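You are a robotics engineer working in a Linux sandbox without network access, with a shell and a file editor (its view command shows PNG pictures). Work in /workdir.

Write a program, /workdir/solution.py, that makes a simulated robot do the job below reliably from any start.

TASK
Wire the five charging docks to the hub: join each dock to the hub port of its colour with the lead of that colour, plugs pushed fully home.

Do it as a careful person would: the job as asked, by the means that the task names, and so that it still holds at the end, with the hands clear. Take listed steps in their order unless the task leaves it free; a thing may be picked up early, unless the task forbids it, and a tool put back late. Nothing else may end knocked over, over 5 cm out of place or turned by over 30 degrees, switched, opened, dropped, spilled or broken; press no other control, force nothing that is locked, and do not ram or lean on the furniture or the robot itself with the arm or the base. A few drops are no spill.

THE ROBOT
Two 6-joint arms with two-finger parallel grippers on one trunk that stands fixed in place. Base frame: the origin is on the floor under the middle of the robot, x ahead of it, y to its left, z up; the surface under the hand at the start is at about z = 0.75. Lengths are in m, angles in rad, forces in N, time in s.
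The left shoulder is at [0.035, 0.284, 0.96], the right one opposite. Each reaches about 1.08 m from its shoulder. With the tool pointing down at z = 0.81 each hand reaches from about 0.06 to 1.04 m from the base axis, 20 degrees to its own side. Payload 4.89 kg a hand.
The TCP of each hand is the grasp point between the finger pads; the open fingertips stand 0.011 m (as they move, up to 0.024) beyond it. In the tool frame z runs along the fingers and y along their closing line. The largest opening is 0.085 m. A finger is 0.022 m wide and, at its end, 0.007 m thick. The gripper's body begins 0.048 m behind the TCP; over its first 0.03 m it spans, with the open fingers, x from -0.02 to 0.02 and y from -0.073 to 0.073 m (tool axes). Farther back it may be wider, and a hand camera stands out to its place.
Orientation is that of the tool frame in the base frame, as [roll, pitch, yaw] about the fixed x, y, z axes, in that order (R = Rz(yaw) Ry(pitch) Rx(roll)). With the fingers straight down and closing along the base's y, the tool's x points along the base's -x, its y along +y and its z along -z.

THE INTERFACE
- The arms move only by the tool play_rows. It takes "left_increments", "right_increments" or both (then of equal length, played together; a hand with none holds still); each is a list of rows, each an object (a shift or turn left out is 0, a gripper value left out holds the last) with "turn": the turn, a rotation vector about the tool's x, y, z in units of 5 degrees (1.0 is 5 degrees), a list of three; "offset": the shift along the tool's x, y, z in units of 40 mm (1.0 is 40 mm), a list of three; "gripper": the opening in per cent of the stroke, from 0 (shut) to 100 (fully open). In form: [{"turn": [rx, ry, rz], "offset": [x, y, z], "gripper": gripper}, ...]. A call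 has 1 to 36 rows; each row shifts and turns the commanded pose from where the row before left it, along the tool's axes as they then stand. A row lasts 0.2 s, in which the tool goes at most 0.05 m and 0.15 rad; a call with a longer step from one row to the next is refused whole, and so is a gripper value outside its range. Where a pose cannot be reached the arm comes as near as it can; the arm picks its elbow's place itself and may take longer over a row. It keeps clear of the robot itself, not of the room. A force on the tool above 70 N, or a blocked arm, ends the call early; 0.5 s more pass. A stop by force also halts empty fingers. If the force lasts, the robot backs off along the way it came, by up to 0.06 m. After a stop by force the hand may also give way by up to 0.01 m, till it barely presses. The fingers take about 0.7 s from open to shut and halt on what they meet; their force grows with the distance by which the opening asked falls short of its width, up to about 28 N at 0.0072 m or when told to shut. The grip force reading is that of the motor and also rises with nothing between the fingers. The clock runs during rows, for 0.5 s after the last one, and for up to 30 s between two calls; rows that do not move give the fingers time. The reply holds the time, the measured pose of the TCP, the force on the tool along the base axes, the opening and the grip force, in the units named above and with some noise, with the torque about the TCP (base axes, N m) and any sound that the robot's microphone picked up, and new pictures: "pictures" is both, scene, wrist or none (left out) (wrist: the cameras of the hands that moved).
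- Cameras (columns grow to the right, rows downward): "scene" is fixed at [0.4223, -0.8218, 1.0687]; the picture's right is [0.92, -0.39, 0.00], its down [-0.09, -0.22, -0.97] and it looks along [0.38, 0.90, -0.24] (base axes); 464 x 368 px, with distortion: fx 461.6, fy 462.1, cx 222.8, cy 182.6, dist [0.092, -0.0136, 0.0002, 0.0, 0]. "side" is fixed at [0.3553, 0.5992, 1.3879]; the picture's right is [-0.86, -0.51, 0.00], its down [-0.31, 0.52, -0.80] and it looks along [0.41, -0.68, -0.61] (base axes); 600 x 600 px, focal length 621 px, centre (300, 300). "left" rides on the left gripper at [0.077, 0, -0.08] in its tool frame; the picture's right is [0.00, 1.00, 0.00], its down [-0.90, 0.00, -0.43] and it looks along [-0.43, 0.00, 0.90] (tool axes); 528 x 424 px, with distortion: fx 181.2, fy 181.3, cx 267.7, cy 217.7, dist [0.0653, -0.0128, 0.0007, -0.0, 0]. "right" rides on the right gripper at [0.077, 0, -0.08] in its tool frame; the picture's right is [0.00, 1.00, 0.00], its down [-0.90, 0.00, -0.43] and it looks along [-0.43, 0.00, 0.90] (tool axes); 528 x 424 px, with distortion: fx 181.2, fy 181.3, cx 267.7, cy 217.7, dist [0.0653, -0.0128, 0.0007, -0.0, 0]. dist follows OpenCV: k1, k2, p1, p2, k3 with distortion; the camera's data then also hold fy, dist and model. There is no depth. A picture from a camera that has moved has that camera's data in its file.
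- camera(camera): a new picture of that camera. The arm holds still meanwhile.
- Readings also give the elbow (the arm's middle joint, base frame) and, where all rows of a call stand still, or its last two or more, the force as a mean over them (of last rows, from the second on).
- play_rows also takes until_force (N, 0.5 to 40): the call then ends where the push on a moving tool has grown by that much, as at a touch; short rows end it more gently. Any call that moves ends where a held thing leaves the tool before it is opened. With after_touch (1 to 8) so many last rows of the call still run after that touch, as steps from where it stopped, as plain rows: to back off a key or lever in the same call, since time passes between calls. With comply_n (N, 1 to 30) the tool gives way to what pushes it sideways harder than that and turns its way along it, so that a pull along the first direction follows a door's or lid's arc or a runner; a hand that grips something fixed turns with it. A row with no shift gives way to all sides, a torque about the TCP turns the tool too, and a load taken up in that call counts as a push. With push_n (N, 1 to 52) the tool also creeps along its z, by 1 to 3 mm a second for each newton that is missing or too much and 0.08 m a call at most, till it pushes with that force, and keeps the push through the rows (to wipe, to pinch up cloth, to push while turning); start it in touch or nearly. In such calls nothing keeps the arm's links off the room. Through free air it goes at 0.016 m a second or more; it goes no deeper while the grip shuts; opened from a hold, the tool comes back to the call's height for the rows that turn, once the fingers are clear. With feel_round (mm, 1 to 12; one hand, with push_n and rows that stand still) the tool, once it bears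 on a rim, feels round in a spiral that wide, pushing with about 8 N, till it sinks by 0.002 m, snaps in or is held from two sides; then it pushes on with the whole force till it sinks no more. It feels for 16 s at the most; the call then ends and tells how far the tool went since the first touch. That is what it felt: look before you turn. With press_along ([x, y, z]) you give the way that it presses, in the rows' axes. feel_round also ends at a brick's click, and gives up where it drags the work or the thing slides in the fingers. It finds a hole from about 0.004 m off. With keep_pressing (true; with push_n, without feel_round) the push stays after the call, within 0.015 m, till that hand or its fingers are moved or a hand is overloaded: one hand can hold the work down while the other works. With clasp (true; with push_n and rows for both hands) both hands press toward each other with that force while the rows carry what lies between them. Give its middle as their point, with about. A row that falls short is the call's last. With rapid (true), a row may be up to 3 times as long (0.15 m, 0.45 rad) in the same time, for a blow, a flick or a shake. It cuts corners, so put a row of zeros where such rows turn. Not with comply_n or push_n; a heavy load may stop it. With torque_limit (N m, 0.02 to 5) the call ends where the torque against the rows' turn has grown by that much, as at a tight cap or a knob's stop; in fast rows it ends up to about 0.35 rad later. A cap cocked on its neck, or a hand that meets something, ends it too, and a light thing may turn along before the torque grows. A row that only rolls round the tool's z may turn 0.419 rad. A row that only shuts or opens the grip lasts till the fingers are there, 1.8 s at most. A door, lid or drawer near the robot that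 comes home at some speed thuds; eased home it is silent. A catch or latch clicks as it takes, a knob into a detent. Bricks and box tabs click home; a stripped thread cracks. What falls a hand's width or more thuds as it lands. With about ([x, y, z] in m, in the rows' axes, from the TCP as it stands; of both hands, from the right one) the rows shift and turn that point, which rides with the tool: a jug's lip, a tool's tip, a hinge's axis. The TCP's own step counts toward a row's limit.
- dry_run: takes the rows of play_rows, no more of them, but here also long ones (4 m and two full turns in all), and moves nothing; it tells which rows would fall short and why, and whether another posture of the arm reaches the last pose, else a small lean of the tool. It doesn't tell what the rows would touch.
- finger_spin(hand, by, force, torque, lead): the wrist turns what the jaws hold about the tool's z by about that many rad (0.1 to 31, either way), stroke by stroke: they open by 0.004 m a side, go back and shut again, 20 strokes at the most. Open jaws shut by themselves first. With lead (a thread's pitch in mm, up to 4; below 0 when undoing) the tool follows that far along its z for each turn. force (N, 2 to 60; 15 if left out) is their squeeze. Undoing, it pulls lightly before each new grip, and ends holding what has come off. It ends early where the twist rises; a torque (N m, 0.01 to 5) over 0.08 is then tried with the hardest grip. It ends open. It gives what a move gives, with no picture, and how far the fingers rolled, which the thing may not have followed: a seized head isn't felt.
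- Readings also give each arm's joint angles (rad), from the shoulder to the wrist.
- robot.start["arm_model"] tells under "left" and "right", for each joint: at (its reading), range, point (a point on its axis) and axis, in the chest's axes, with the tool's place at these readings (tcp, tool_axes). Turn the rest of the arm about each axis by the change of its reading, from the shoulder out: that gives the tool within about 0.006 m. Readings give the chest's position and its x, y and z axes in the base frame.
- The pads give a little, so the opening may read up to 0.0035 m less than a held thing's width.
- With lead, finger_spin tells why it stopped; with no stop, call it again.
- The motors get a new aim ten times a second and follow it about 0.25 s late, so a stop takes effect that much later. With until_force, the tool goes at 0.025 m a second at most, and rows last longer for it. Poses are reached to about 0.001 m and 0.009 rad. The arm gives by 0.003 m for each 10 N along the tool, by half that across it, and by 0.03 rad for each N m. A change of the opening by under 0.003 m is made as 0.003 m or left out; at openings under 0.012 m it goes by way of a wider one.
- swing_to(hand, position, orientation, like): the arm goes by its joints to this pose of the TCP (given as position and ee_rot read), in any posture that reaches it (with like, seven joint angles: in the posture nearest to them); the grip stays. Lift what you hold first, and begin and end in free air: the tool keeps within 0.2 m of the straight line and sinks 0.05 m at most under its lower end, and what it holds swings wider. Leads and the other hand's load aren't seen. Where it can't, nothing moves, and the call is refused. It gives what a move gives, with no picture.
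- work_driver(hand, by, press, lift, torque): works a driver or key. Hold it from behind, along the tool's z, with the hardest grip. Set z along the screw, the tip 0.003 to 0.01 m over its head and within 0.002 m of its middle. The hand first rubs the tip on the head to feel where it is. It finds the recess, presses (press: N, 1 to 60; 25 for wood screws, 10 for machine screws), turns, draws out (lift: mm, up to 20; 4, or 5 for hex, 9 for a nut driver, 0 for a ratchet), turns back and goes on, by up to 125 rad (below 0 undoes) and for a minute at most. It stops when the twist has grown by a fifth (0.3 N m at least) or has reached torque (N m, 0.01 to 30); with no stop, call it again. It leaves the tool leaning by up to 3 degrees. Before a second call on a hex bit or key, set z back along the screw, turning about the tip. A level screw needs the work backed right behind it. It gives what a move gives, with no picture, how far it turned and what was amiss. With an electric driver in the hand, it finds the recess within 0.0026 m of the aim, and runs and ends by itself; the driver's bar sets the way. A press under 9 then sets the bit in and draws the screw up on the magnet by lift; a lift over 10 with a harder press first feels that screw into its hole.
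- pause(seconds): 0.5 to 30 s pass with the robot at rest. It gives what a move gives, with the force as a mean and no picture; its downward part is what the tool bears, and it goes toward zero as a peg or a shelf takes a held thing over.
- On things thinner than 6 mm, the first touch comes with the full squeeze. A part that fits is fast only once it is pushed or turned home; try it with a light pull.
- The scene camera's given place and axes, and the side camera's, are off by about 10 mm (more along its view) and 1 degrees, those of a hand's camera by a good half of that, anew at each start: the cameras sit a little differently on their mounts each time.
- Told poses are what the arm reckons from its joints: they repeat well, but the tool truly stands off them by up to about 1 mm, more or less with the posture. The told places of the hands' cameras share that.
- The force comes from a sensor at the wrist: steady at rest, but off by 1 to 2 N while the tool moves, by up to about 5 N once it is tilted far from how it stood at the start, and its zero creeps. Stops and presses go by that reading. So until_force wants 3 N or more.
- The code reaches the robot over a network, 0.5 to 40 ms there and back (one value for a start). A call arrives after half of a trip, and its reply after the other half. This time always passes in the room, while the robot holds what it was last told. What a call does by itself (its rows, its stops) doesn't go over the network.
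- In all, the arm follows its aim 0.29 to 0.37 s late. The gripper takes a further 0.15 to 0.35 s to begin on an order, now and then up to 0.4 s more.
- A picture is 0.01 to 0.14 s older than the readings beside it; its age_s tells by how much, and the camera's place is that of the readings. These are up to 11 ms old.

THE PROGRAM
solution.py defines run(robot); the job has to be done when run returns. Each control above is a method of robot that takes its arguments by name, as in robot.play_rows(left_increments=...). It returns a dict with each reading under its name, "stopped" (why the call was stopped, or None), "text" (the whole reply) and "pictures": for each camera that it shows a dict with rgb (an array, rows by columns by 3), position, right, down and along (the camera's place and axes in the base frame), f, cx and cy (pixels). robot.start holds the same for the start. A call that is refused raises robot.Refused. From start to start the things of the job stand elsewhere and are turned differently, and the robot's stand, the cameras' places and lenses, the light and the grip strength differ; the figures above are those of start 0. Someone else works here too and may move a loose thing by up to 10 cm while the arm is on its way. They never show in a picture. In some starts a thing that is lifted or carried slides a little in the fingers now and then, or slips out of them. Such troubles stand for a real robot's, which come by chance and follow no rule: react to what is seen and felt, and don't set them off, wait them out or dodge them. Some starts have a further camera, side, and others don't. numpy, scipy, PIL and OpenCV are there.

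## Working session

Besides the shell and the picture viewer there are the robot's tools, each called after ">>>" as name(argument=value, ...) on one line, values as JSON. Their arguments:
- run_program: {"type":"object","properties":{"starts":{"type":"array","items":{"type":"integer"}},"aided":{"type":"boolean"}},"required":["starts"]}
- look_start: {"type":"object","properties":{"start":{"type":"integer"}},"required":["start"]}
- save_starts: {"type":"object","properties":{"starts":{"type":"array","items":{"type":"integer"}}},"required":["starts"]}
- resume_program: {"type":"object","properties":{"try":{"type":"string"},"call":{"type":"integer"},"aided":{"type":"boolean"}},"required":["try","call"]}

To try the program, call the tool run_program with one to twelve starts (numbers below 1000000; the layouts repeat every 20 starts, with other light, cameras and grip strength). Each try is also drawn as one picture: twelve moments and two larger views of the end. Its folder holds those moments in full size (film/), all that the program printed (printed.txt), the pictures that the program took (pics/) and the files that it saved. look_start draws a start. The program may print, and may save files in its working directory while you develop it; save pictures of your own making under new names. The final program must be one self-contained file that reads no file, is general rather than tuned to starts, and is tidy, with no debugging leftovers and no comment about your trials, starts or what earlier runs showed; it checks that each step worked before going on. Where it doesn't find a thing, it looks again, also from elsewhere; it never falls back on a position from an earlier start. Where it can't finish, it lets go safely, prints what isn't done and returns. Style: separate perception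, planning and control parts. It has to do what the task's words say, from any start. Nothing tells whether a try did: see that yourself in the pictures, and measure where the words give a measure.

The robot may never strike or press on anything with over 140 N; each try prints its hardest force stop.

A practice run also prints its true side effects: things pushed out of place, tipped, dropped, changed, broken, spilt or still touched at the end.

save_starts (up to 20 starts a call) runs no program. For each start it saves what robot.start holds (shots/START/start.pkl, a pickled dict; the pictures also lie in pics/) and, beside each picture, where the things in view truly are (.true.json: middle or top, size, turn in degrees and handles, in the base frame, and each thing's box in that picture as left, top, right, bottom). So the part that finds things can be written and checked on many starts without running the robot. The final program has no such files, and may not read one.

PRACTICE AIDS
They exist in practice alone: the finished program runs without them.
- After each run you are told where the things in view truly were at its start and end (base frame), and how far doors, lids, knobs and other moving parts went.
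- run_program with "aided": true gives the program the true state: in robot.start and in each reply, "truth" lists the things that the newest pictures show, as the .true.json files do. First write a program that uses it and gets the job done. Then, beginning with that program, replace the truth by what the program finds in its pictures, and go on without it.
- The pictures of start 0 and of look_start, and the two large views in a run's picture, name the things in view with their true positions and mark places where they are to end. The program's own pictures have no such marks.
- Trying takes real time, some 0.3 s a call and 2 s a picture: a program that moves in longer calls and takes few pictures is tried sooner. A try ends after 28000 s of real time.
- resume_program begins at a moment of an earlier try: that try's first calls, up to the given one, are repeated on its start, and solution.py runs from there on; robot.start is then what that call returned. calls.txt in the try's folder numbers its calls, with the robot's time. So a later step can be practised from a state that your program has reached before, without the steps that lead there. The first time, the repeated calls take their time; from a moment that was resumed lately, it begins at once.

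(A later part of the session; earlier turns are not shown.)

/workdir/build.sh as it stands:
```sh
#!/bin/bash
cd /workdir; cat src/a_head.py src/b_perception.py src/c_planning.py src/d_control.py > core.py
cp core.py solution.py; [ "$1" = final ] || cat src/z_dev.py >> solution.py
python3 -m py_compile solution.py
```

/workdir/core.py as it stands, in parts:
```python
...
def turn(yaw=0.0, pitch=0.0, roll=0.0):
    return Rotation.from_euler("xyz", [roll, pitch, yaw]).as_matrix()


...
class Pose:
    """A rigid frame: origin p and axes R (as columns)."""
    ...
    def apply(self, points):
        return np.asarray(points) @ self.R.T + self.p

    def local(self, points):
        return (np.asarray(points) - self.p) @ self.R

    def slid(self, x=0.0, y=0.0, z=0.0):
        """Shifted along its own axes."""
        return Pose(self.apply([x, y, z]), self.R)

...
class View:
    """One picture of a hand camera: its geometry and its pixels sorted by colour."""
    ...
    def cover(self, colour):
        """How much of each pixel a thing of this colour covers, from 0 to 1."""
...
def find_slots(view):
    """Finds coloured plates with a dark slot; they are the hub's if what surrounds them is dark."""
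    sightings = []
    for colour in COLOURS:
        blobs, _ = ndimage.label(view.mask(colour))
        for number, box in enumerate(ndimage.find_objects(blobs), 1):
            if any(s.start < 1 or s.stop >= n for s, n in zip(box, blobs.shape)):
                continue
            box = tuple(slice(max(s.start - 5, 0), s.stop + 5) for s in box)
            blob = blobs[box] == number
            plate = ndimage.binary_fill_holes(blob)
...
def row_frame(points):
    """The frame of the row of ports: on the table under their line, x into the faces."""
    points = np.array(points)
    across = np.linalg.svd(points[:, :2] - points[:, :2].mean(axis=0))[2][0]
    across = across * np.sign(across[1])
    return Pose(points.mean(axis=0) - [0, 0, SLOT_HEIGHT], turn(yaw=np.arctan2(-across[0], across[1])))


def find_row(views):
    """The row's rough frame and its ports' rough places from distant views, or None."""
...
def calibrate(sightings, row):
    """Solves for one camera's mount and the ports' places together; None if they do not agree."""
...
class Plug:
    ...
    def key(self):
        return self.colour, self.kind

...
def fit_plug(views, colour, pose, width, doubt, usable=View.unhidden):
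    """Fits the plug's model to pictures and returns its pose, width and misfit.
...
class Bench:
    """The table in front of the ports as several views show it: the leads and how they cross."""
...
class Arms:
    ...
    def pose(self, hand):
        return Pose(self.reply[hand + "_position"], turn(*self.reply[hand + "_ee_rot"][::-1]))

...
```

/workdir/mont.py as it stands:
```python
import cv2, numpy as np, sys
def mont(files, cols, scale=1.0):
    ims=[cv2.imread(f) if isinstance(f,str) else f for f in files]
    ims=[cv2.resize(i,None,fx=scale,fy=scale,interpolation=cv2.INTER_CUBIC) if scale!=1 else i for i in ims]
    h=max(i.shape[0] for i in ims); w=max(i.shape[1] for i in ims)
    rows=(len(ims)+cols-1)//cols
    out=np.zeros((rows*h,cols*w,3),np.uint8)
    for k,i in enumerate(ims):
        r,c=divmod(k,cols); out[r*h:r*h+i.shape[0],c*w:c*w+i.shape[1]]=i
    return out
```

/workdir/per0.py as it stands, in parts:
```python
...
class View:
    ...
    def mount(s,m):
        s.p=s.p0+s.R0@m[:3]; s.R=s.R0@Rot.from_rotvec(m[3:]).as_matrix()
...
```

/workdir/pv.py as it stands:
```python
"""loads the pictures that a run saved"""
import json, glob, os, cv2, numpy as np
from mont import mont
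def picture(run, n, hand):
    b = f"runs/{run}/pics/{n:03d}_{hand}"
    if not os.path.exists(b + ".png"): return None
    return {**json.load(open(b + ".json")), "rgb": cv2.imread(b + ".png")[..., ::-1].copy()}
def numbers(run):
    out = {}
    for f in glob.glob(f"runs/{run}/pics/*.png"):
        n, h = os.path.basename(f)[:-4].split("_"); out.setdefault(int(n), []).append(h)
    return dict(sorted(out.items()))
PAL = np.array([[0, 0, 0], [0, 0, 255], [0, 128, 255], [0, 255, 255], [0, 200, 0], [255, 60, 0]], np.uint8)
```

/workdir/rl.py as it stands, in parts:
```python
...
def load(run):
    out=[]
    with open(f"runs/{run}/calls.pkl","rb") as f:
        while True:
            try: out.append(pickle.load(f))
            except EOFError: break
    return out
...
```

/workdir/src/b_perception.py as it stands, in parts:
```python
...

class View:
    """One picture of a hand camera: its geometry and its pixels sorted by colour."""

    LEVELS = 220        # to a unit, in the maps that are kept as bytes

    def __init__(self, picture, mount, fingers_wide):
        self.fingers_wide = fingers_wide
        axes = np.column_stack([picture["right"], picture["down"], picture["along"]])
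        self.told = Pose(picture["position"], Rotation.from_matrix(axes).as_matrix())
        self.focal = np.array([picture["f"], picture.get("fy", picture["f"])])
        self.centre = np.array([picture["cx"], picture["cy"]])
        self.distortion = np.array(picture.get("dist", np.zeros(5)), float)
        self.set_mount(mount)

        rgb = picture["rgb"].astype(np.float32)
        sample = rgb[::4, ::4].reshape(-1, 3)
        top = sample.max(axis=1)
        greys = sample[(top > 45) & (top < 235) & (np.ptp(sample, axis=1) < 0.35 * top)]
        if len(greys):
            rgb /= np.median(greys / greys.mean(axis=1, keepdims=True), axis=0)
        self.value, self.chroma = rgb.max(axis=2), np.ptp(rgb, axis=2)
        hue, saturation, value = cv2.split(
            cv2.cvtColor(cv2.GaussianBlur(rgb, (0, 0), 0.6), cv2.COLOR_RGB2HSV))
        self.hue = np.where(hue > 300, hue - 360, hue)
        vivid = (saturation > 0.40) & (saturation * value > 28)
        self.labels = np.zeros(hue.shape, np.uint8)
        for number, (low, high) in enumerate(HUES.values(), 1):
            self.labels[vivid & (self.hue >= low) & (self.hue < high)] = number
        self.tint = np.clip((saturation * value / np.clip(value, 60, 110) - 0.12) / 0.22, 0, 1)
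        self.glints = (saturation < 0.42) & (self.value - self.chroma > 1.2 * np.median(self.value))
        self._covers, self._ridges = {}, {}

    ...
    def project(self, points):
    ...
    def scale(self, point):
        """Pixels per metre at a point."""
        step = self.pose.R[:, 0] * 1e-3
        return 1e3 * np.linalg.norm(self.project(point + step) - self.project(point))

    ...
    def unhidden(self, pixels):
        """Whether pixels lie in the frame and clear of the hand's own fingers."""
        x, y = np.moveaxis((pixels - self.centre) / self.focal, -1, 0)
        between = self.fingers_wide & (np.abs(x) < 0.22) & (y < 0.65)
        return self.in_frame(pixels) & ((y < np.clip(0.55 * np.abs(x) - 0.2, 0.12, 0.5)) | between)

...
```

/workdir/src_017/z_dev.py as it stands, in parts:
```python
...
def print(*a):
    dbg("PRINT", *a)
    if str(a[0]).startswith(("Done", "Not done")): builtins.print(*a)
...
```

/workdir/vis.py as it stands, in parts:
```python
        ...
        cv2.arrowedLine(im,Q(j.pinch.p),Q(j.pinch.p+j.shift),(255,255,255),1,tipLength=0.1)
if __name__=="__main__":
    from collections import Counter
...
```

```bash
cd /workdir && cat > expo.py <<'EOF'
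import json, glob, os, cv2, numpy as np, pickle
from mont import mont
import core as m
rows=[]
for s in sorted(map(int,os.listdir("shots"))):
    st=pickle.load(open(f"shots/{s}/start.pkl","rb"))
    for h in m.HANDS:
        p=st["pictures"][h]; rgb=p["rgb"].astype(float); T=json.load(open(f"shots/{s}/pics/000_{h}.true.json"))
        T=T if isinstance(T,list) else T.get("things",T)
        out={}
        for t in T:
            for c in m.COLOURS:
                if t["name"]==f"{c} charging lead":
                    l,tp,r,b=map(int,t["box"]); q=rgb[max(tp,0):b+1,max(l,0):r+1].reshape(-1,3)
                    out[c]=np.median(q,0)
                if t["name"].endswith(f"{c} plug"):
                    l,tp,r,b=t["box"]; x,y=int(round((l+r)/2)),int(round((tp+b)/2)); q=rgb[max(y-2,0):y+3,max(x-2,0):x+3].reshape(-1,3)
                    if len(q):
                        q=q[np.argsort(-np.ptp(q,axis=1))[:5]].mean(0)
                        if np.ptp(q)>35: out.setdefault(c+"P",[]).append(q)
        tb=[out[c] for c in m.COLOURS if c in out]
        if not tb: continue
        tb=np.array(tb); rows.append((s,h,tb[np.argmax(tb.sum(1))],np.median(tb,0),out))
pickle.dump(rows,open("expo.pkl","wb"))
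v=np.array([r[2].mean() for r in rows]); print(len(rows),"cameras; brightest table patch percentiles",np.percentile(v,[0,2,10,25,50,75,90,95,98,100]).round())
f=lambda o,k: np.max(o[k],0).round() if k in o else None
for r in sorted(rows,key=lambda r:-r[2].mean())[:16]+sorted(rows,key=lambda r:r[3].mean())[:5]: print(r[0],r[1],"table",r[2],"orange",f(r[4],"orangeP"),"yellow",f(r[4],"yellowP"))
EOF
python3 expo.py
```

```text
Traceback (most recent call last):
  File "/workdir/expo.py", line 14, in <module>
    l,tp,r,b=map(int,t["box"]); q=rgb[max(tp,0):b+1,max(l,0):r+1].reshape(-1,3)
                     ~^^^^^^^
KeyError: 'box'
```

```bash
cd /workdir && python3 -c "
import json;T=json.load(open('shots/37/pics/000_left.true.json'));print(type(T), str(T)[:700])"
```

```text
<class 'dict'> {'time_s': 0.0, 'things': [{'name': 'blue charging lead', 'centre': [0.737, 0.383, 0.752], 'corners': [[0.685, 0.441, 0.752], [0.658, 0.392, 0.752], [0.811, 0.305, 0.754], [0.844, 0.367, 0.754]], 'top_z': 0.754, 'box': [296, 205, 350, 263]}, {'name': 'wide blue plug', 'centre': [0.829, 0.296, 0.754], 'size': [0.016, 0.008, 0.044], 'yaw': -117.0, 'tilt': 90, 'foot_top_z': [0.75, 0.758], 'box': [287, 253, 297, 265]}, {'name': 'small blue plug', 'centre': [0.86, 0.359, 0.754], 'size': [0.013, 0.008, 0.042], 'yaw': -117.0, 'tilt': 90, 'foot_top_z': [0.75, 0.758], 'box': [307, 263, 317, 272]}, {'name': 'red charging lead', 'centre': [0.662, 0.13, 0.752], 'corners': [[0.587, 0.163, 0.752], [0.577,
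```

```bash
cd /workdir && sed -i 's/        for t in T:/        for t in [t for t in T if "box" in t]:/' expo.py && python3 expo.py
```

```text
200 cameras; brightest table patch percentiles [nan nan nan nan nan nan nan nan nan nan]
37 left table [194. 178. 164.] orange [254. 204. 127.] yellow [254. 254. 156.]
122 left table [171. 170. 176.] orange [255. 176.  74.] yellow [255. 255.  77.]
54 left table [169. 168. 168.] orange None yellow [255. 253.  85.]
15 left table [157. 168. 173.] orange [255. 182.  86.] yellow [244. 237.  90.]
59 right table [163. 162. 159.] orange [250. 166.  99.] yellow [255. 253. 110.]
113 left table [148. 159. 177.] orange [255. 179.  96.] yellow [255. 254.  96.]
14 left table [152. 157. 172.] orange [255. 170.  84.] yellow [254. 246.  98.]
103 left table [141. 156. 178.] orange [255. 167.  76.] yellow [255. 255.  99.]
1 right table [145. 159. 168.] orange [255. 172.  74.] yellow [255. 255.  91.]
59 left table [157. 157. 157.] orange [255. 173. 100.] yellow [255. 252. 101.]
7 left table [155. 153. 160.] orange [255. 177. 108.] yellow [251. 247. 113.]
109 left table [143. 157. 168.] orange [255. 160.  54.] yellow [255. 253.  76.]
44 right table [145. 153. 164.] orange [255. 155.  55.] yellow [255. 244.  71.]
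1 left table [143. 150. 165.] orange [255. 173.  94.] yellow [254. 248. 108.]
17 left table [130. 150. 178.] orange [254. 161.  75.] yellow [255. 248.  82.]
112 right table [148. 154. 156.] orange [255. 168.  83.] yellow [255. 253. 100.]
6 left table [54. 54. 63.] orange [120.  58.  26.] yellow [118.  97.  16.]
46 left table [97. 98. 99.] orange [181.  96.  32.] yellow [167. 144.  33.]
108 left table [ 95. 102. 116.] orange [189. 100.  25.] yellow [194. 172.  32.]
8 left table [ 91.  98. 109.] orange [193. 103.  26.] yellow [192. 168.  29.]
119 left table [ 85.  89. 103.] orange [208. 110.  25.] yellow [201. 174.  25.]
numpy/_core/fromnumeric.py:3860: RuntimeWarning: Mean of empty slice.
  return _methods._mean(a, axis=axis, dtype=dtype,
numpy/_core/_methods.py:136: RuntimeWarning: invalid value encountered in divide
  ret = um.true_divide(
```

```bash
cd /workdir && python3 - <<'EOF'
from pv import *
np.set_printoptions(linewidth=220)
run="019_start37"; N=numbers(run)
p=picture(run,41,"left")["rgb"]; q=picture(run,48,"left")["rgb"]; r=picture(run,46,"left")["rgb"]
def hue_im(rgb):
    f=rgb.astype(np.float32); s=f[::4,::4].reshape(-1,3); top=s.max(1); g=s[(top>45)&(top<235)&(np.ptp(s,axis=1)<0.35*top)]
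    f=f/np.median(g/g.mean(1,keepdims=True),0); h,sat,v=cv2.split(cv2.cvtColor(f,cv2.COLOR_RGB2HSV))
    im=cv2.applyColorMap(np.clip((np.where(h>300,h-360,h))/80*255,0,255).astype(np.uint8),cv2.COLORMAP_JET)
    im[np.ptp(f,axis=2)<18]=0; cl=(rgb[...,0]>=250); im2=im.copy(); im2[cl]=255; return im,im2
ims=[]
for im,(x,y) in ((p,(70,80)),(q,(90,130)),(r,(0,160))):
    for z in (im[...,::-1],*hue_im(im)): ims.append(cv2.resize(z[y:y+140,x:x+140],None,fx=3,fy=3,interpolation=0))
cv2.imwrite("v/a.png",mont(ims,3,1.0))
print("across orange cord"); print(p[100,160:176].T); print("across yellow cord"); print(p[60,8:26].T); print("across orange plug"); print(p[182,176:202].T)
EOF
```

```text
across orange cord
[[215 233 238 255 255 255 219 208 218 220 224 230 239 242 243 242]
 [177 185 199 255 255 237 179 165 179 183 190 197 205 210 213 210]
 [161 145 135 185 190 180 141 145 164 169 176 184 193 197 201 198]]
across yellow cord
[[213 209 210 209 208 255 255 255 255 255 255 177 184 201 205 214 227 232]
 [189 185 187 188 191 249 255 255 255 255 253 149 150 167 173 182 196 202]
 [181 178 176 169 152 194 210 232 235 220 203 104 119 144 151 162 176 185]]
across orange plug
[[189 191 192 195 214 242 255 255 255 255 255 253 254 254 255 254 255 255 255 255 246 210 195 192 196 205]
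 [165 164 159 155 169 201 238 241 241 242 242 239 237 237 240 243 255 255 255 237 207 161 150 153 161 175]
 [161 160 152 137 131 142 162 157 157 159 158 155 154 155 158 162 183 186 185 167 148 122 128 138 148 159]]
```

View /workdir/v/a.png

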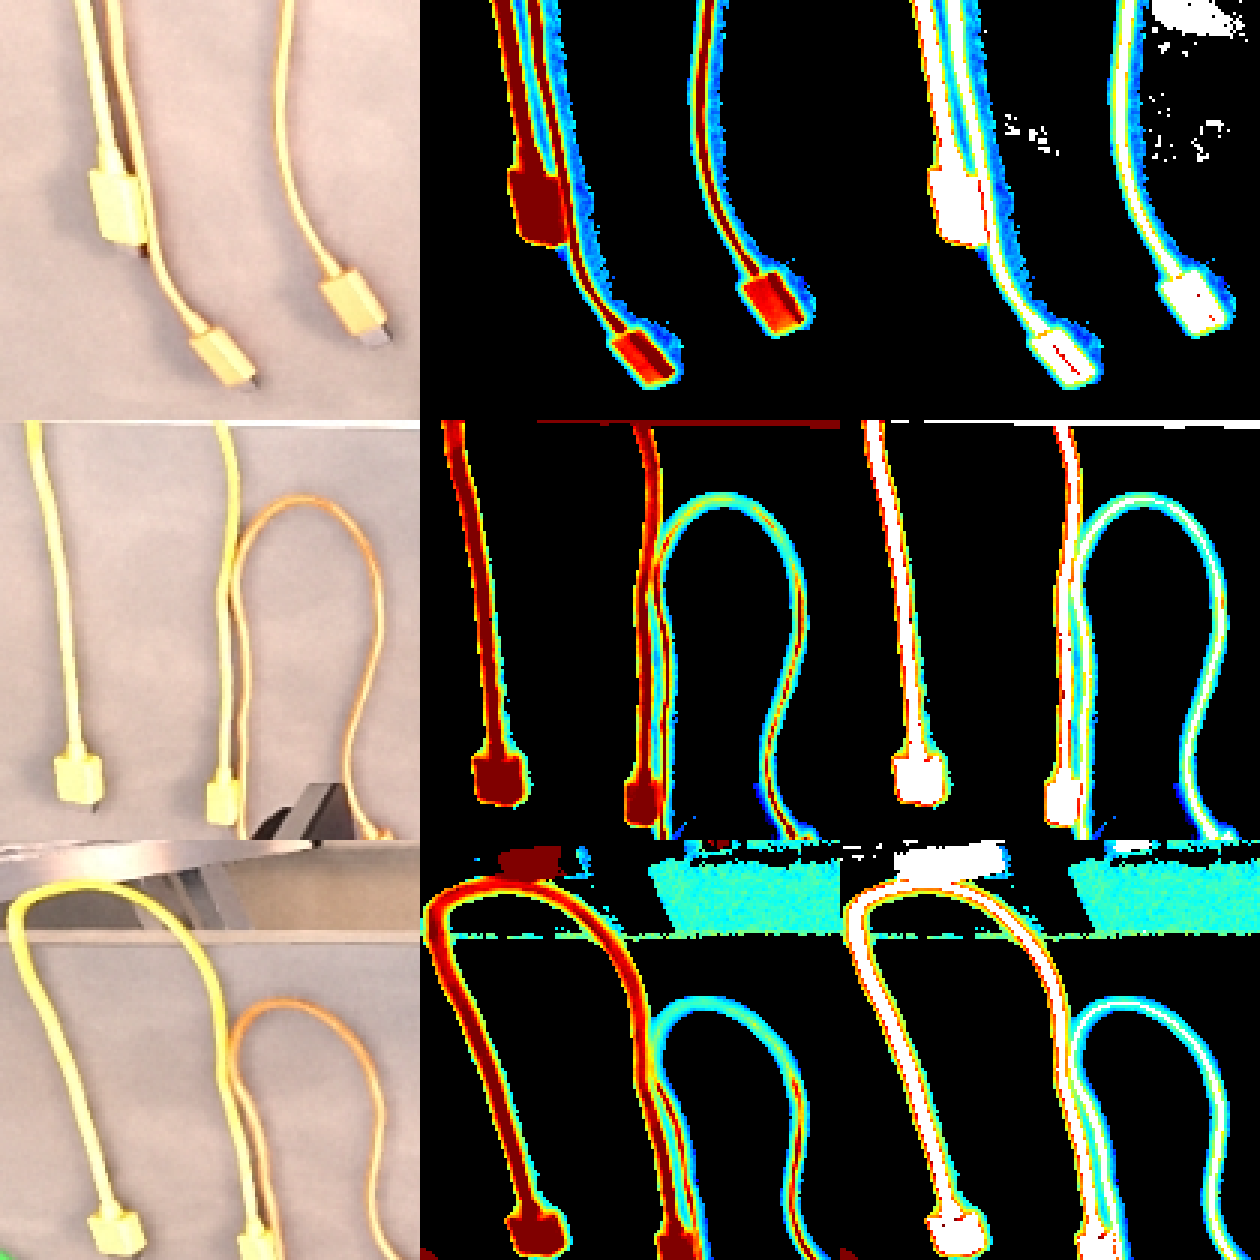

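```bash
cd /workdir && cp core.py core_018.py && cp solution.py solution_018.py && cp -r src src_018 && cat > off.py <<'EOF'
"""python3 off.py MODULE RUN [every] : calibrates and rebuilds the surveys of a run from its saved pictures"""
import sys, importlib, numpy as np
from pv import *
def groups(run):
    N = numbers(run); N.pop(0); G = []
    for n, hs in N.items():
        tag = "both" if len(hs) == 2 else hs[0]
        if G and G[-1][0] == tag: G[-1][1].append(n)
        else: G.append((tag, [n]))
    return G
def setup(m, run, change=lambda p, h: p):
    G = groups(run); V = lambda n, h, mt=np.zeros(6): m.View(change(picture(run, n, h), h), mt, True)
    row, _ = m.find_row([V(n, h) for n in G[0][1] for h in m.HANDS]); mount, meas = {}, {}
    for h, ns in G[1:3]:
        S = [s for n in ns for s in m.find_slots(V(n, h))]; r = m.calibrate(S, row); mount[h], meas[h] = r
        print(" ", h, "sightings", len(S), "ports", len(meas[h]), "yellow/orange", sum(s.key[0] == "yellow" for s in S), sum(s.key[0] == "orange" for s in S), end="")
    ports = {**meas["left"], **meas["right"]}; row = m.row_frame(list(ports.values())); row = row.slid(y=row.local([0, 0, 0])[1]); print(" all", len(ports))
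    return [ns for t, ns in G[3:] if t == "both"], lambda n, h: V(n, h, mount[h]), row, {k: m.Pose(p, row.R) for k, p in ports.items()}
def brief(b, colours):
    return " | ".join(c[0] + (" none" if c not in b.leads else str(len(b.leads[c].points) * 5) + ("" if b.leads[c].whole else "!") + "".join(" -" if p is None else " P" if p.in_port else " (%.0f %.0f w%.1f f%.2f)" % (*(p.pose.p[:2] * 1e3), p.width * 1e3, p.misfit) for p in b.leads[c].plugs.values())) for c in colours)
if __name__ == "__main__":
    m = importlib.import_module(sys.argv[1]); S, V, row, ports = setup(m, sys.argv[2]); every = int(sys.argv[3]) if len(sys.argv) > 3 else 1
    for ns in S[::every]:
        b = m.Bench([V(n, h) for n in ns[:6] for h in m.HANDS], row, ports, set())
        print(ns[0], len(ns), brief(b, ("orange", "yellow")), "other bad:", [c for c in ("red", "green", "blue") if c not in b.leads or not b.leads[c].whole], flush=True)
EOF
export OMP_NUM_THREADS=1 OPENBLAS_NUM_THREADS=1; timeout 500 python3 off.py core_018 019_start37 3
```

```text
  left sightings 46 ports 8 yellow/orange 16 4  right sightings 51 ports 8 yellow/orange 8 12 all 10
41 6 o480 (794 -26 w14.8 finf) (826 -90 w14.8 finf) | y480 (746 -182 w14.8 finf) (759 -123 w14.8 finf) other bad: []
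150 6 o490 (802 -20 w14.8 finf) (829 -91 w14.8 finf) | y470 (704 -178 w14.8 finf) (683 -116 w14.6 f0.15) other bad: []
206 6 o470 (788 -40 w14.8 finf) (827 -90 w14.8 finf) | y480 (688 -181 w14.8 finf) (657 -98 w14.8 finf) other bad: []
280 6 o485 (801 -22 w14.8 finf) (829 -95 w13.3 f0.11) | y475 (688 -32 w14.8 finf) (685 -179 w14.8 finf) other bad: []
355 6 o470 (827 -92 w14.8 finf) (792 -39 w14.8 finf) | y480 (687 -198 w18.0 f0.20) (655 -238 w14.3 f0.16) other bad: []
433 6 o475 (800 -17 w14.8 finf) (816 -109 w14.8 finf) | y485 (816 -150 w14.8 finf) (657 -272 w13.7 f0.15) other bad: []
515 6 o475 (742 3 w14.8 finf) (803 -87 w14.8 finf) | y470 (805 -161 w14.8 finf) (654 -265 w14.8 finf) other bad: []
578 6 o485 (667 -27 w14.8 finf) (766 30 w14.8 finf) | y480 (811 -166 w14.8 finf) (655 -265 w14.8 finf) other bad: []
643 12 o175! - (618 78 w14.8 finf) | y475 (809 -165 w14.8 finf) (654 -265 w14.8 finf) other bad: []
712 6 o475 (737 236 w14.8 finf) (737 248 w14.8 finf) | y480 (810 -163 w14.8 finf) (657 -266 w14.8 finf) other bad: []
792 6 o475 (664 99 w14.8 finf) (761 238 w14.4 f0.13) | y485 (818 -159 w16.7 f0.12) (657 -272 w13.6 f0.16) other bad: []
```

```bash
cd /workdir && python3 - <<'EOF'
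def sub(path, old, new):
    s = open(path).read(); assert s.count(old) == 1, (path, old, s.count(old)); open(path, "w").write(s.replace(old, new))
p = "src/b_perception.py"
sub(p, '''class View:
''', '''def white_balanced(rgb, clipped):
    """A picture without its colour cast; a channel that was clipped stays the strongest of its pixel."""
    sample = rgb[::4, ::4].reshape(-1, 3)
    top = sample.max(axis=1)
    greys = sample[(top > 45) & (top < 235) & (np.ptp(sample, axis=1) < 0.35 * top)]
    if len(greys):
        rgb = rgb / np.median(greys / greys.mean(axis=1, keepdims=True), axis=0)
    return np.where(clipped, rgb.max(axis=2, keepdims=True), rgb)


def restored_red(rgb, clipped):
    """The red channel with its clipped parts filled in from their rims; else bright orange looks yellow."""
    red, green = rgb[..., 0] - rgb[..., 2], rgb[..., 1] - rgb[..., 2]
    rims = red * (~clipped & (red > 20) & (green > 0.25 * red) & (green < 1.25 * red))
    near_red, near_green = (cv2.GaussianBlur(rims * part, (0, 0), 2) + 0.1 * cv2.GaussianBlur(rims * part, (0, 0), 7) + 1
                            for part in (red, green))
    return rgb[..., 2] + np.where(clipped & (green > 0), np.maximum(red, green * near_red / near_green), red)


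class View:
''')
sub(p, '''        rgb = picture["rgb"].astype(np.float32)
        sample = rgb[::4, ::4].reshape(-1, 3)
        top = sample.max(axis=1)
        greys = sample[(top > 45) & (top < 235) & (np.ptp(sample, axis=1) < 0.35 * top)]
        if len(greys):
            rgb /= np.median(greys / greys.mean(axis=1, keepdims=True), axis=0)
''', '''        clipped = picture["rgb"] >= 248
        rgb = white_balanced(picture["rgb"].astype(np.float32), clipped)
        rgb[..., 0] = restored_red(rgb, clipped[..., 0])
''')
sub(p, '''        vivid = (saturation > 0.40) & (saturation * value > 28)
''', '''        vivid = saturation * value > np.where(clipped[..., 0], 45, np.maximum(0.4 * value, 28))
''')
EOF
./build.sh final; cat > lab.py <<'EOF'
import sys, importlib; from pv import *
m=importlib.import_module(sys.argv[1]); run=sys.argv[2]; ims=[]
for a in sys.argv[3:]:
    n,h=int(a[:-1]),{"l":"left","r":"right"}[a[-1]]; p=picture(run,n,h); v=m.View(p,np.zeros(6),True)
    im=p["rgb"][:330,:,::-1].copy(); cv2.putText(im,a,(4,16),0,0.6,(0,0,0),2); ims+=[im,PAL[v.labels][:330]]
cv2.imwrite("v/a.png",mont(ims,4,0.75))
EOF
python3 -c "
from off import *
print([(t[0],ns) for t,ns in groups('019_start37')[3:] if t!='both'][:22])"
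python3 lab.py core 019_start37 41l 48l 46l 45l 10l 284l 433l 712l
```

```text
[('l', [51, 54, 56, 59, 82, 83]), ('r', [94, 97, 99, 101, 123, 124]), ('r', [134]), ('l', [158]), ('l', [178]), ('r', [191]), ('r', [214]), ('r', [236]), ('r', [265]), ('r', [288]), ('r', [322]), ('r', [345, 349, 350]), ('r', [363, 366, 367]), ('r', [380]), ('r', [402, 406, 407, 409, 431, 432]), ('r', [441, 446, 447, 449, 468, 469]), ('r', [478]), ('l', [501, 502]), ('l', [522]), ('l', [543]), ('r', [564, 565]), ('l', [586, 587])]
```

View /workdir/v/a.png

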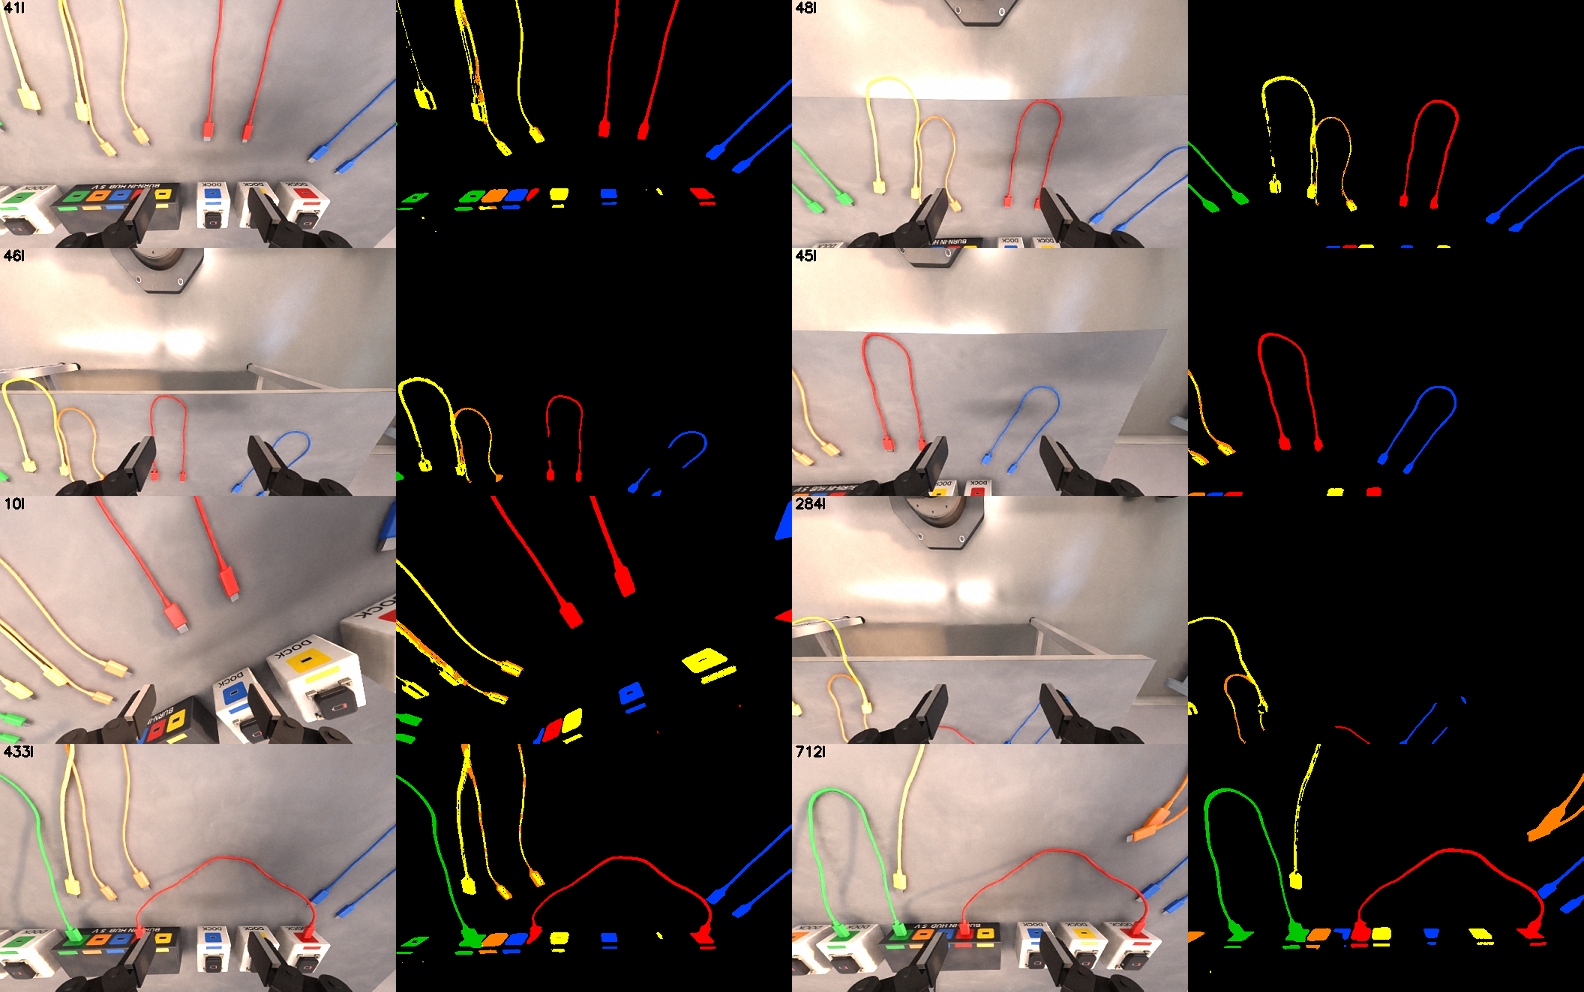

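```bash
cd /workdir && cat > collect.py <<'EOF'
"""collects pictures with pixels known to lie on the orange or the yellow lead"""
import sys, pickle, numpy as np, core_018 as m
from off import *
out = []
for run in sys.argv[2:]:
    S, V, row, ports = setup(m, run)
    for ns in S[:(16 if "37" in run else 6):(3 if "37" in run else 2)]:
        keys = [(n, h) for n in ns[:6] for h in m.HANDS]; views = [V(*k) for k in keys]
        if "37" in run and ns[0] > 600: break
        b = m.Bench(views, row, ports, set())
        for (n, h), v in zip(keys, views):
            px = {}
            for c in ("orange", "yellow"):
                if c not in b.leads or not b.leads[c].whole: continue
                P = m.ndimage.zoom(b.leads[c].points[1:-1], (2, 1), order=1); p = v.project(P)
                others = np.vstack([v.project(L.points) for k, L in b.leads.items() if k != c])
                d = m.cKDTree(others).query(p)[0] / np.array([v.scale(x) for x in P])
                ok = v.unhidden(p) & (d > 0.006); px[c] = (p[ok], d[ok])
            out.append((run, n, h, px))
pickle.dump(out, open(sys.argv[1], "wb"))
EOF
python3 - <<'EOF'
from pv import *
import glob
R=[]
for d in sorted(glob.glob("runs/01[2-9]_start*")):
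    run=d[5:]
    if not os.path.exists(d+"/film.png"): continue
    N=numbers(run); both=[n for n,hs in N.items() if len(hs)==2]
    for h in ("left","right"):
        fr=[]
        for n in both[2:8]:
            p=picture(run,n,h)["rgb"].astype(int); w=(p[...,0]-p[...,2]>50)&(p[...,1]-p[...,2]>35); fr.append((w.sum(),(w&(p[...,0]>=248)).sum(),np.median(p[:200])))
        fr=np.array(fr); R.append((round(fr[:,1].sum()/max(fr[:,0].sum(),1),2),int(fr[:,2].max()),run,h))
print(sorted(R,reverse=True)[:22])
EOF
```

```text
Traceback (most recent call last):
  File "<stdin>", line 12, in <module>
IndexError: too many indices for array: array is 1-dimensional, but 2 were indexed
```

```bash
cd /workdir && python3 - <<'EOF'
from pv import *
import glob
R=[]
for d in sorted(glob.glob("runs/01[1-9]_start*")):
    run=d[5:]
    N=numbers(run); both=[n for n,hs in N.items() if len(hs)==2]
    if len(both)<30: continue
    for h in ("left","right"):
        fr=[]
        for n in both[2:8]:
            p=picture(run,n,h)["rgb"].astype(int); w=(p[...,0]-p[...,2]>50)&(p[...,1]-p[...,2]>35); fr.append((w.sum(),(w&(p[...,0]>=248)).sum(),np.median(p[:200])))
        fr=np.array(fr); R.append((int(fr[:,2].max()),float(round(fr[:,1].sum()/max(fr[:,0].sum(),1),2)),run,h[0]))
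print(len(R),sorted(R,reverse=True)[:24])
EOF
```

```text
100 [(212, 0.31, '013_start14', 'r'), (212, 0.3, '015_start14', 'r'), (194, 0.26, '015_start7', 'l'), (194, 0.19, '011_start7', 'l'), (192, 0.63, '019_start37', 'l'), (187, 0.18, '018_start31', 'r'), (184, 0.14, '017_start21', 'r'), (182, 0.25, '019_start38', 'l'), (181, 0.26, '017_start21', 'l'), (180, 0.13, '013_start13', 'r'), (178, 0.2, '013_start14', 'l'), (178, 0.19, '015_start14', 'l'), (177, 0.2, '015_start1', 'r'), (177, 0.03, '018_start22', 'r'), (176, 0.16, '016_start1', 'r'), (176, 0.16, '012_start1', 'r'), (176, 0.09, '019_start38', 'r'), (175, 0.22, '015_start7', 'r'), (175, 0.21, '011_start7', 'r'), (173, 0.18, '013_start19', 'l'), (172, 0.04, '013_start12', 'r'), (171, 0.24, '013_start17', 'l'), (171, 0.03, '019_start39', 'r'), (170, 0.35, '011_start15', 'l')]
```

```bash
cd /workdir && export OMP_NUM_THREADS=1 OPENBLAS_NUM_THREADS=1
(timeout 520 python3 collect.py lab1.pkl 019_start37 013_start14 011_start7 018_start31 011_start15 > /tmp/c1.txt 2>&1 &) ; timeout 520 python3 collect.py lab2.pkl 017_start21 019_start38 012_start1 013_start17 018_start26 013_start19 > /tmp/c2.txt 2>&1; sleep 15; cat /tmp/c1.txt /tmp/c2.txt | grep -v sightings; ls -la lab?.pkl
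cat > rim.py <<'EOF'
import pickle, numpy as np, cv2, core as m
from pv import *
D = pickle.load(open("lab1.pkl", "rb")) + pickle.load(open("lab2.pkl", "rb"))
G = lambda x, s: cv2.GaussianBlur(x.astype(np.float32), (0, 0), s)
rows = {}
for run, n, h, px in D:
    if not any(len(p[0]) for p in px.values()): continue
    raw = picture(run, n, h)["rgb"]; cl = raw >= 248; rgb = m.white_balanced(raw.astype(np.float32), cl); c = cl[..., 0]
    red, green = rgb[..., 0] - rgb[..., 2], rgb[..., 1] - rgb[..., 2]
    F = [60 * green / np.maximum(red, 1), raw[..., 1], raw[..., 2]]
    for grow, floor, power, s in ((0, 20, 1, 2), (0, 12, 0, 3), (1, 10, 0, 3), (1, 10, 1, 3)):
        far = ~(cv2.dilate(c.astype(np.uint8), np.ones((3, 3)), iterations=grow) > 0) if grow else ~c
        w = np.maximum(red, 0) ** power * (far & (red > floor) & (green > 0.15 * red) & (green < 1.4 * red))
        F.append(60 * (G(w * green, s) + 0.1) / (G(w * red, s) + 0.1))
    for col, (p, d) in px.items():
        f = np.stack([m.View.sample(x, p) for x in F] + [m.View.sample(c, p), d], -1)
        rows.setdefault((run + h[0], col), []).append(f)
rows = {k: np.vstack(v) for k, v in rows.items()}; pickle.dump(rows, open("rim.pkl", "wb"))
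for (k, col), f in sorted(rows.items()):
    q = f[(f[:, -2] > 0) & (f[:, 0] > 36) & (f[:, -1] > 0.012)]
    if len(q) > 25: print(k[4:], col[0], len(f), len(q), " ".join(str(np.percentile(q[:, i], [3, 50, 97]).round().astype(int)) for i in range(7)))
EOF
python3 rim.py
```

```text
-rw-r--r-- 1 agent agent 903248 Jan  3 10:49 lab1.pkl
-rw-r--r-- 1 agent agent 947691 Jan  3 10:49 lab2.pkl
start15l y 1128 787 [51 60 60] [235 254 255] [ 62 102 138] [49 51 52] [48 51 52] [41 49 51] [43 50 51]
start15r y 1742 132 [47 51 60] [229 242 255] [ 73  93 155] [46 49 51] [46 48 51] [44 47 49] [44 47 50]
start7l y 753 54 [50 54 60] [228 243 254] [ 88 116 147] [49 51 54] [48 51 55] [46 49 57] [46 49 56]
start7r y 2248 797 [49 54 60] [216 236 255] [ 61 108 152] [48 51 54] [48 50 54] [46 48 52] [46 48 53]
start1l y 882 349 [48 52 60] [228 243 255] [ 88 123 146] [48 49 51] [47 49 50] [42 47 49] [43 47 49]
start1r y 2087 550 [47 51 60] [227 247 255] [ 60 110 147] [47 49 51] [46 48 51] [42 47 51] [43 47 51]
start14l y 632 75 [49 51 60] [229 237 255] [ 78 109 134] [48 50 51] [48 49 50] [47 48 49] [47 48 50]
start14r y 2413 1193 [47 52 60] [223 242 255] [ 72 110 157] [46 49 52] [46 48 51] [45 46 50] [45 47 50]
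start17l y 1364 220 [48 60 60] [240 252 255] [ 60 107 137] [47 49 52] [46 48 51] [42 47 49] [44 47 49]
start17r y 1570 129 [46 49 60] [231 246 255] [ 70  99 138] [46 47 51] [45 47 49] [44 46 54] [44 46 48]
start19l y 1593 376 [50 53 60] [229 241 255] [ 73 110 136] [49 51 54] [48 51 53] [47 50 52] [47 50 52]
start19r y 1818 54 [48 50 54] [222 234 244] [ 69  97 119] [47 49 51] [47 49 50] [46 47 49] [45 47 49]
start21l y 970 652 [51 60 60] [232 252 255] [ 92 134 162] [49 52 53] [49 51 53] [43 49 51] [44 49 51]
start21r y 2035 266 [48 52 60] [216 237 254] [ 62  98 145] [47 49 52] [46 49 51] [43 47 49] [43 47 49]
start26l y 1247 410 [52 58 60] [218 237 253] [ 72 123 155] [48 54 57] [48 53 55] [45 48 52] [46 49 53]
start26r y 1971 245 [48 54 60] [211 234 252] [ 51 113 139] [48 51 55] [48 51 53] [47 49 51] [47 49 52]
start31l y 1067 31 [46 48 51] [214 222 244] [39 61 93] [48 49 50] [48 49 50] [48 49 50] [48 49 50]
start31r y 1980 884 [47 50 60] [220 237 254] [ 44  87 136] [46 48 52] [46 48 51] [45 47 51] [45 47 51]
start37l o 2755 117 [37 45 60] [169 207 253] [ 67 134 183] [31 35 42] [29 33 39] [22 26 30] [23 27 31]
start37l y 1441 630 [60 60 60] [230 251 255] [108 146 199] [48 59 81] [44 56 79] [34 43 60] [35 44 60]
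start37r y 3721 134 [51 60 60] [234 250 255] [ 94 135 190] [49 53 56] [49 52 55] [46 49 54] [47 50 54]
start38l y 1065 746 [49 55 60] [219 240 254] [ 60 100 136] [48 51 53] [48 50 52] [46 48 50] [46 48 50]
start38r y 2127 272 [48 53 60] [214 232 254] [ 58 102 124] [47 50 54] [47 50 53] [46 48 51] [46 48 52]
```

```bash
cd /workdir && python3 - <<'EOF'
import re
p = "src/b_perception.py"; s = open(p).read()
a = s.index("def restored_red("); b = s.index("class View:")
s = s[:a] + '''def restored_red(rgb, clipped):
    """The red channel, raised where it is clipped on things with an orange rim; else these look yellow."""
    red, green = rgb[..., 0] - rgb[..., 2], rgb[..., 1] - rgb[..., 2]
    cores = cv2.dilate(clipped.astype(np.uint8), np.ones((3, 3))) > 0
    rims = ~cores & (red > 10) & (green > 0.15 * red) & (green < 1.4 * red)
    votes = rims * red * (0.58 * red - green)
    orange = cv2.GaussianBlur(votes, (0, 0), 3) + 0.1 * cv2.GaussianBlur(votes, (0, 0), 9) > 0
    return rgb[..., 2] + np.where(cores & orange, np.maximum(red, 1.9 * green), red)


''' + s[b:]
open(p, "w").write(s)
EOF
./build.sh final; python3 lab.py core 019_start37 41l 48l 46l 45l 10l 158l 433l 501l; export OMP_NUM_THREADS=1 OPENBLAS_NUM_THREADS=1; timeout 500 python3 off.py core 019_start37 3
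```

```text
  left sightings 45 ports 8 yellow/orange 15 4  right sightings 51 ports 8 yellow/orange 8 12 all 10
41 6 o475 (803 -30 w17.4 f0.18) (830 -95 w13.8 f0.17) | y480 (745 -187 w14.8 finf) (766 -120 w13.2 f0.13) other bad: []
150 6 o480 (803 -29 w17.2 f0.15) (829 -94 w13.5 f0.15) | y475 (709 -178 w14.8 finf) (683 -116 w14.5 f0.15) other bad: []
206 6 o480 (804 -30 w17.1 f0.14) (830 -95 w13.7 f0.15) | y475 (690 -179 w14.8 finf) (663 -104 w14.3 f0.20) other bad: []
280 6 o480 (803 -30 w17.1 f0.14) (830 -95 w13.5 f0.14) | y480 (690 -28 w14.8 finf) (691 -172 w14.8 finf) other bad: []
355 6 o475 (803 -30 w17.2 f0.16) (830 -95 w13.5 f0.15) | y480 (687 -198 w18.0 f0.20) (655 -238 w14.3 f0.15) other bad: []
433 6 o480 (803 -30 w17.2 f0.17) (829 -95 w13.6 f0.14) | y485 (817 -154 w14.8 finf) (657 -272 w13.7 f0.15) other bad: []
515 6 o480 (746 -4 w14.8 finf) (810 -90 w14.0 f0.21) | y480 (813 -158 w14.8 finf) (657 -272 w13.7 f0.18) other bad: []
578 6 o495 (770 19 w14.8 finf) (668 -37 w14.7 f0.20) | y485 (816 -159 w14.8 finf) (657 -272 w13.8 f0.17) other bad: []
643 12 o480 (683 67 w17.1 f0.16) (792 -51 w14.8 finf) | y485 (816 -157 w14.8 finf) (660 -266 w14.8 finf) other bad: []
712 6 o480 (734 235 w14.8 finf) (735 225 w14.8 finf) | y485 (816 -158 w14.8 finf) (657 -272 w13.4 f0.12) other bad: []
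792 6 o485 (679 99 w17.0 f0.10) (761 238 w13.5 f0.10) | y480 (815 -154 w14.8 finf) (657 -272 w13.6 f0.16) other bad: []
```

View /workdir/v/a.png

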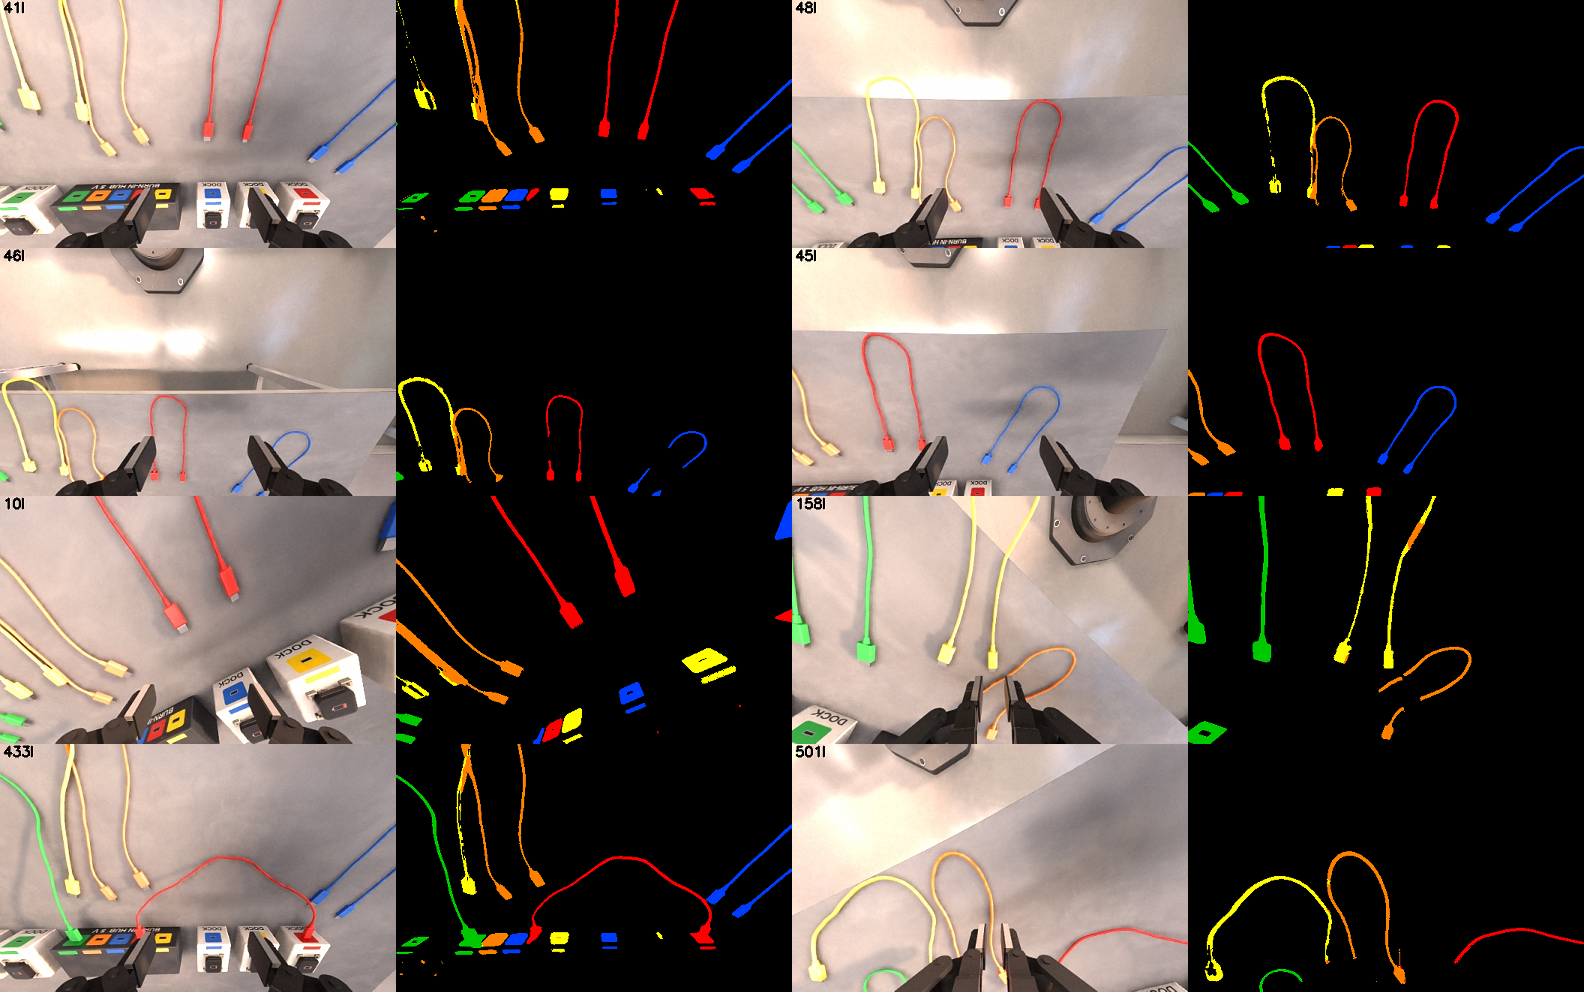

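```bash
cd /workdir && cat > fitv.py <<'EOF'
import sys; from off import *
import core as m
S,V,row,ports=setup(m,"019_start37"); ims=[]
cases=[(41,"yellow",(0.737,-0.185),-14),(433,"yellow",(0.806,-0.156),-18),(206,"yellow",(0.680,-0.172),-40),(515,"orange",(0.735,0.002),-30)]
for first,col,xy,yaw in cases:
    ns=[s for s in S if s[0]==first][0][:6]; keys=[(n,h) for n in ns for h in m.HANDS]; views=[V(*k) for k in keys]
    pose=m.Pose([*xy,row.p[2]+0.0041],m.turn(np.radians(yaw))).slid(x=0.013)
    use=sorted([v for v in views if v.unhidden(v.project(pose.p))],key=lambda v:np.linalg.norm(v.pose.p-pose.p))[:4]
    f,w,mis=m.fit_plug(use,col,pose,m.EITHER_WIDTH,(0.02,0.02,0.004,0.25,0.2,0.5,0.002))
    print(first,col,(f.p*1e3).round(1),np.degrees([f.yaw,f.pitch,f.roll]).round(),"w%.1f f%.3f"%(w*1e3,mis),[(keys[views.index(v)],round(m.fit_plug([v],col,f,w,(1e-5,)*7)[2],2)) for v in use])
    for v in use:
        k=keys[views.index(v)]; x,y=np.rint(v.project(f.apply([-0.016,0,0]))).astype(int); crop=lambda im: cv2.resize(np.pad(im,((40,40),(40,40),(0,0)))[y+12:y+68,x+12:x+68],None,fx=3.5,fy=3.5,interpolation=0)
        ims+=[crop(picture("019_start37",*k)["rgb"][...,::-1]),crop(np.dstack([(v.cover(col)*255).astype(np.uint8)]*3))]
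cv2.imwrite("v/a.png",mont(ims,8,1.0))
EOF
python3 fitv.py
```

```text
  left sightings 45 ports 8 yellow/orange 15 4  right sightings 51 ports 8 yellow/orange 8 12 all 10
41 yellow [ 749.2 -186.4  755.2] [-12.  -1.  -8.] w19.1 f0.168 [((44, 'right'), 0.23), ((42, 'right'), 0.15), ((45, 'right'), 0.17), ((41, 'right'), 0.1)]
433 yellow [ 817.6 -158.9  755.2] [-17.  -2.  -9.] w18.0 f0.217 [((435, 'right'), 0.19), ((434, 'right'), 0.14), ((436, 'right'), 0.14), ((433, 'left'), 0.29)]
206 yellow [ 689.2 -187.6  759.2] [-45. -16. -18.] w23.2 f0.423 [((207, 'right'), 0.44), ((208, 'right'), 0.46), ((206, 'right'), 0.38), ((209, 'right'), 0.45)]
515 orange [745.8 -10.9 757. ] [-37. -15. -21.] w25.6 f0.382 [((515, 'left'), 0.41), ((516, 'left'), 0.4), ((517, 'right'), 0.38), ((520, 'left'), 0.37)]
```

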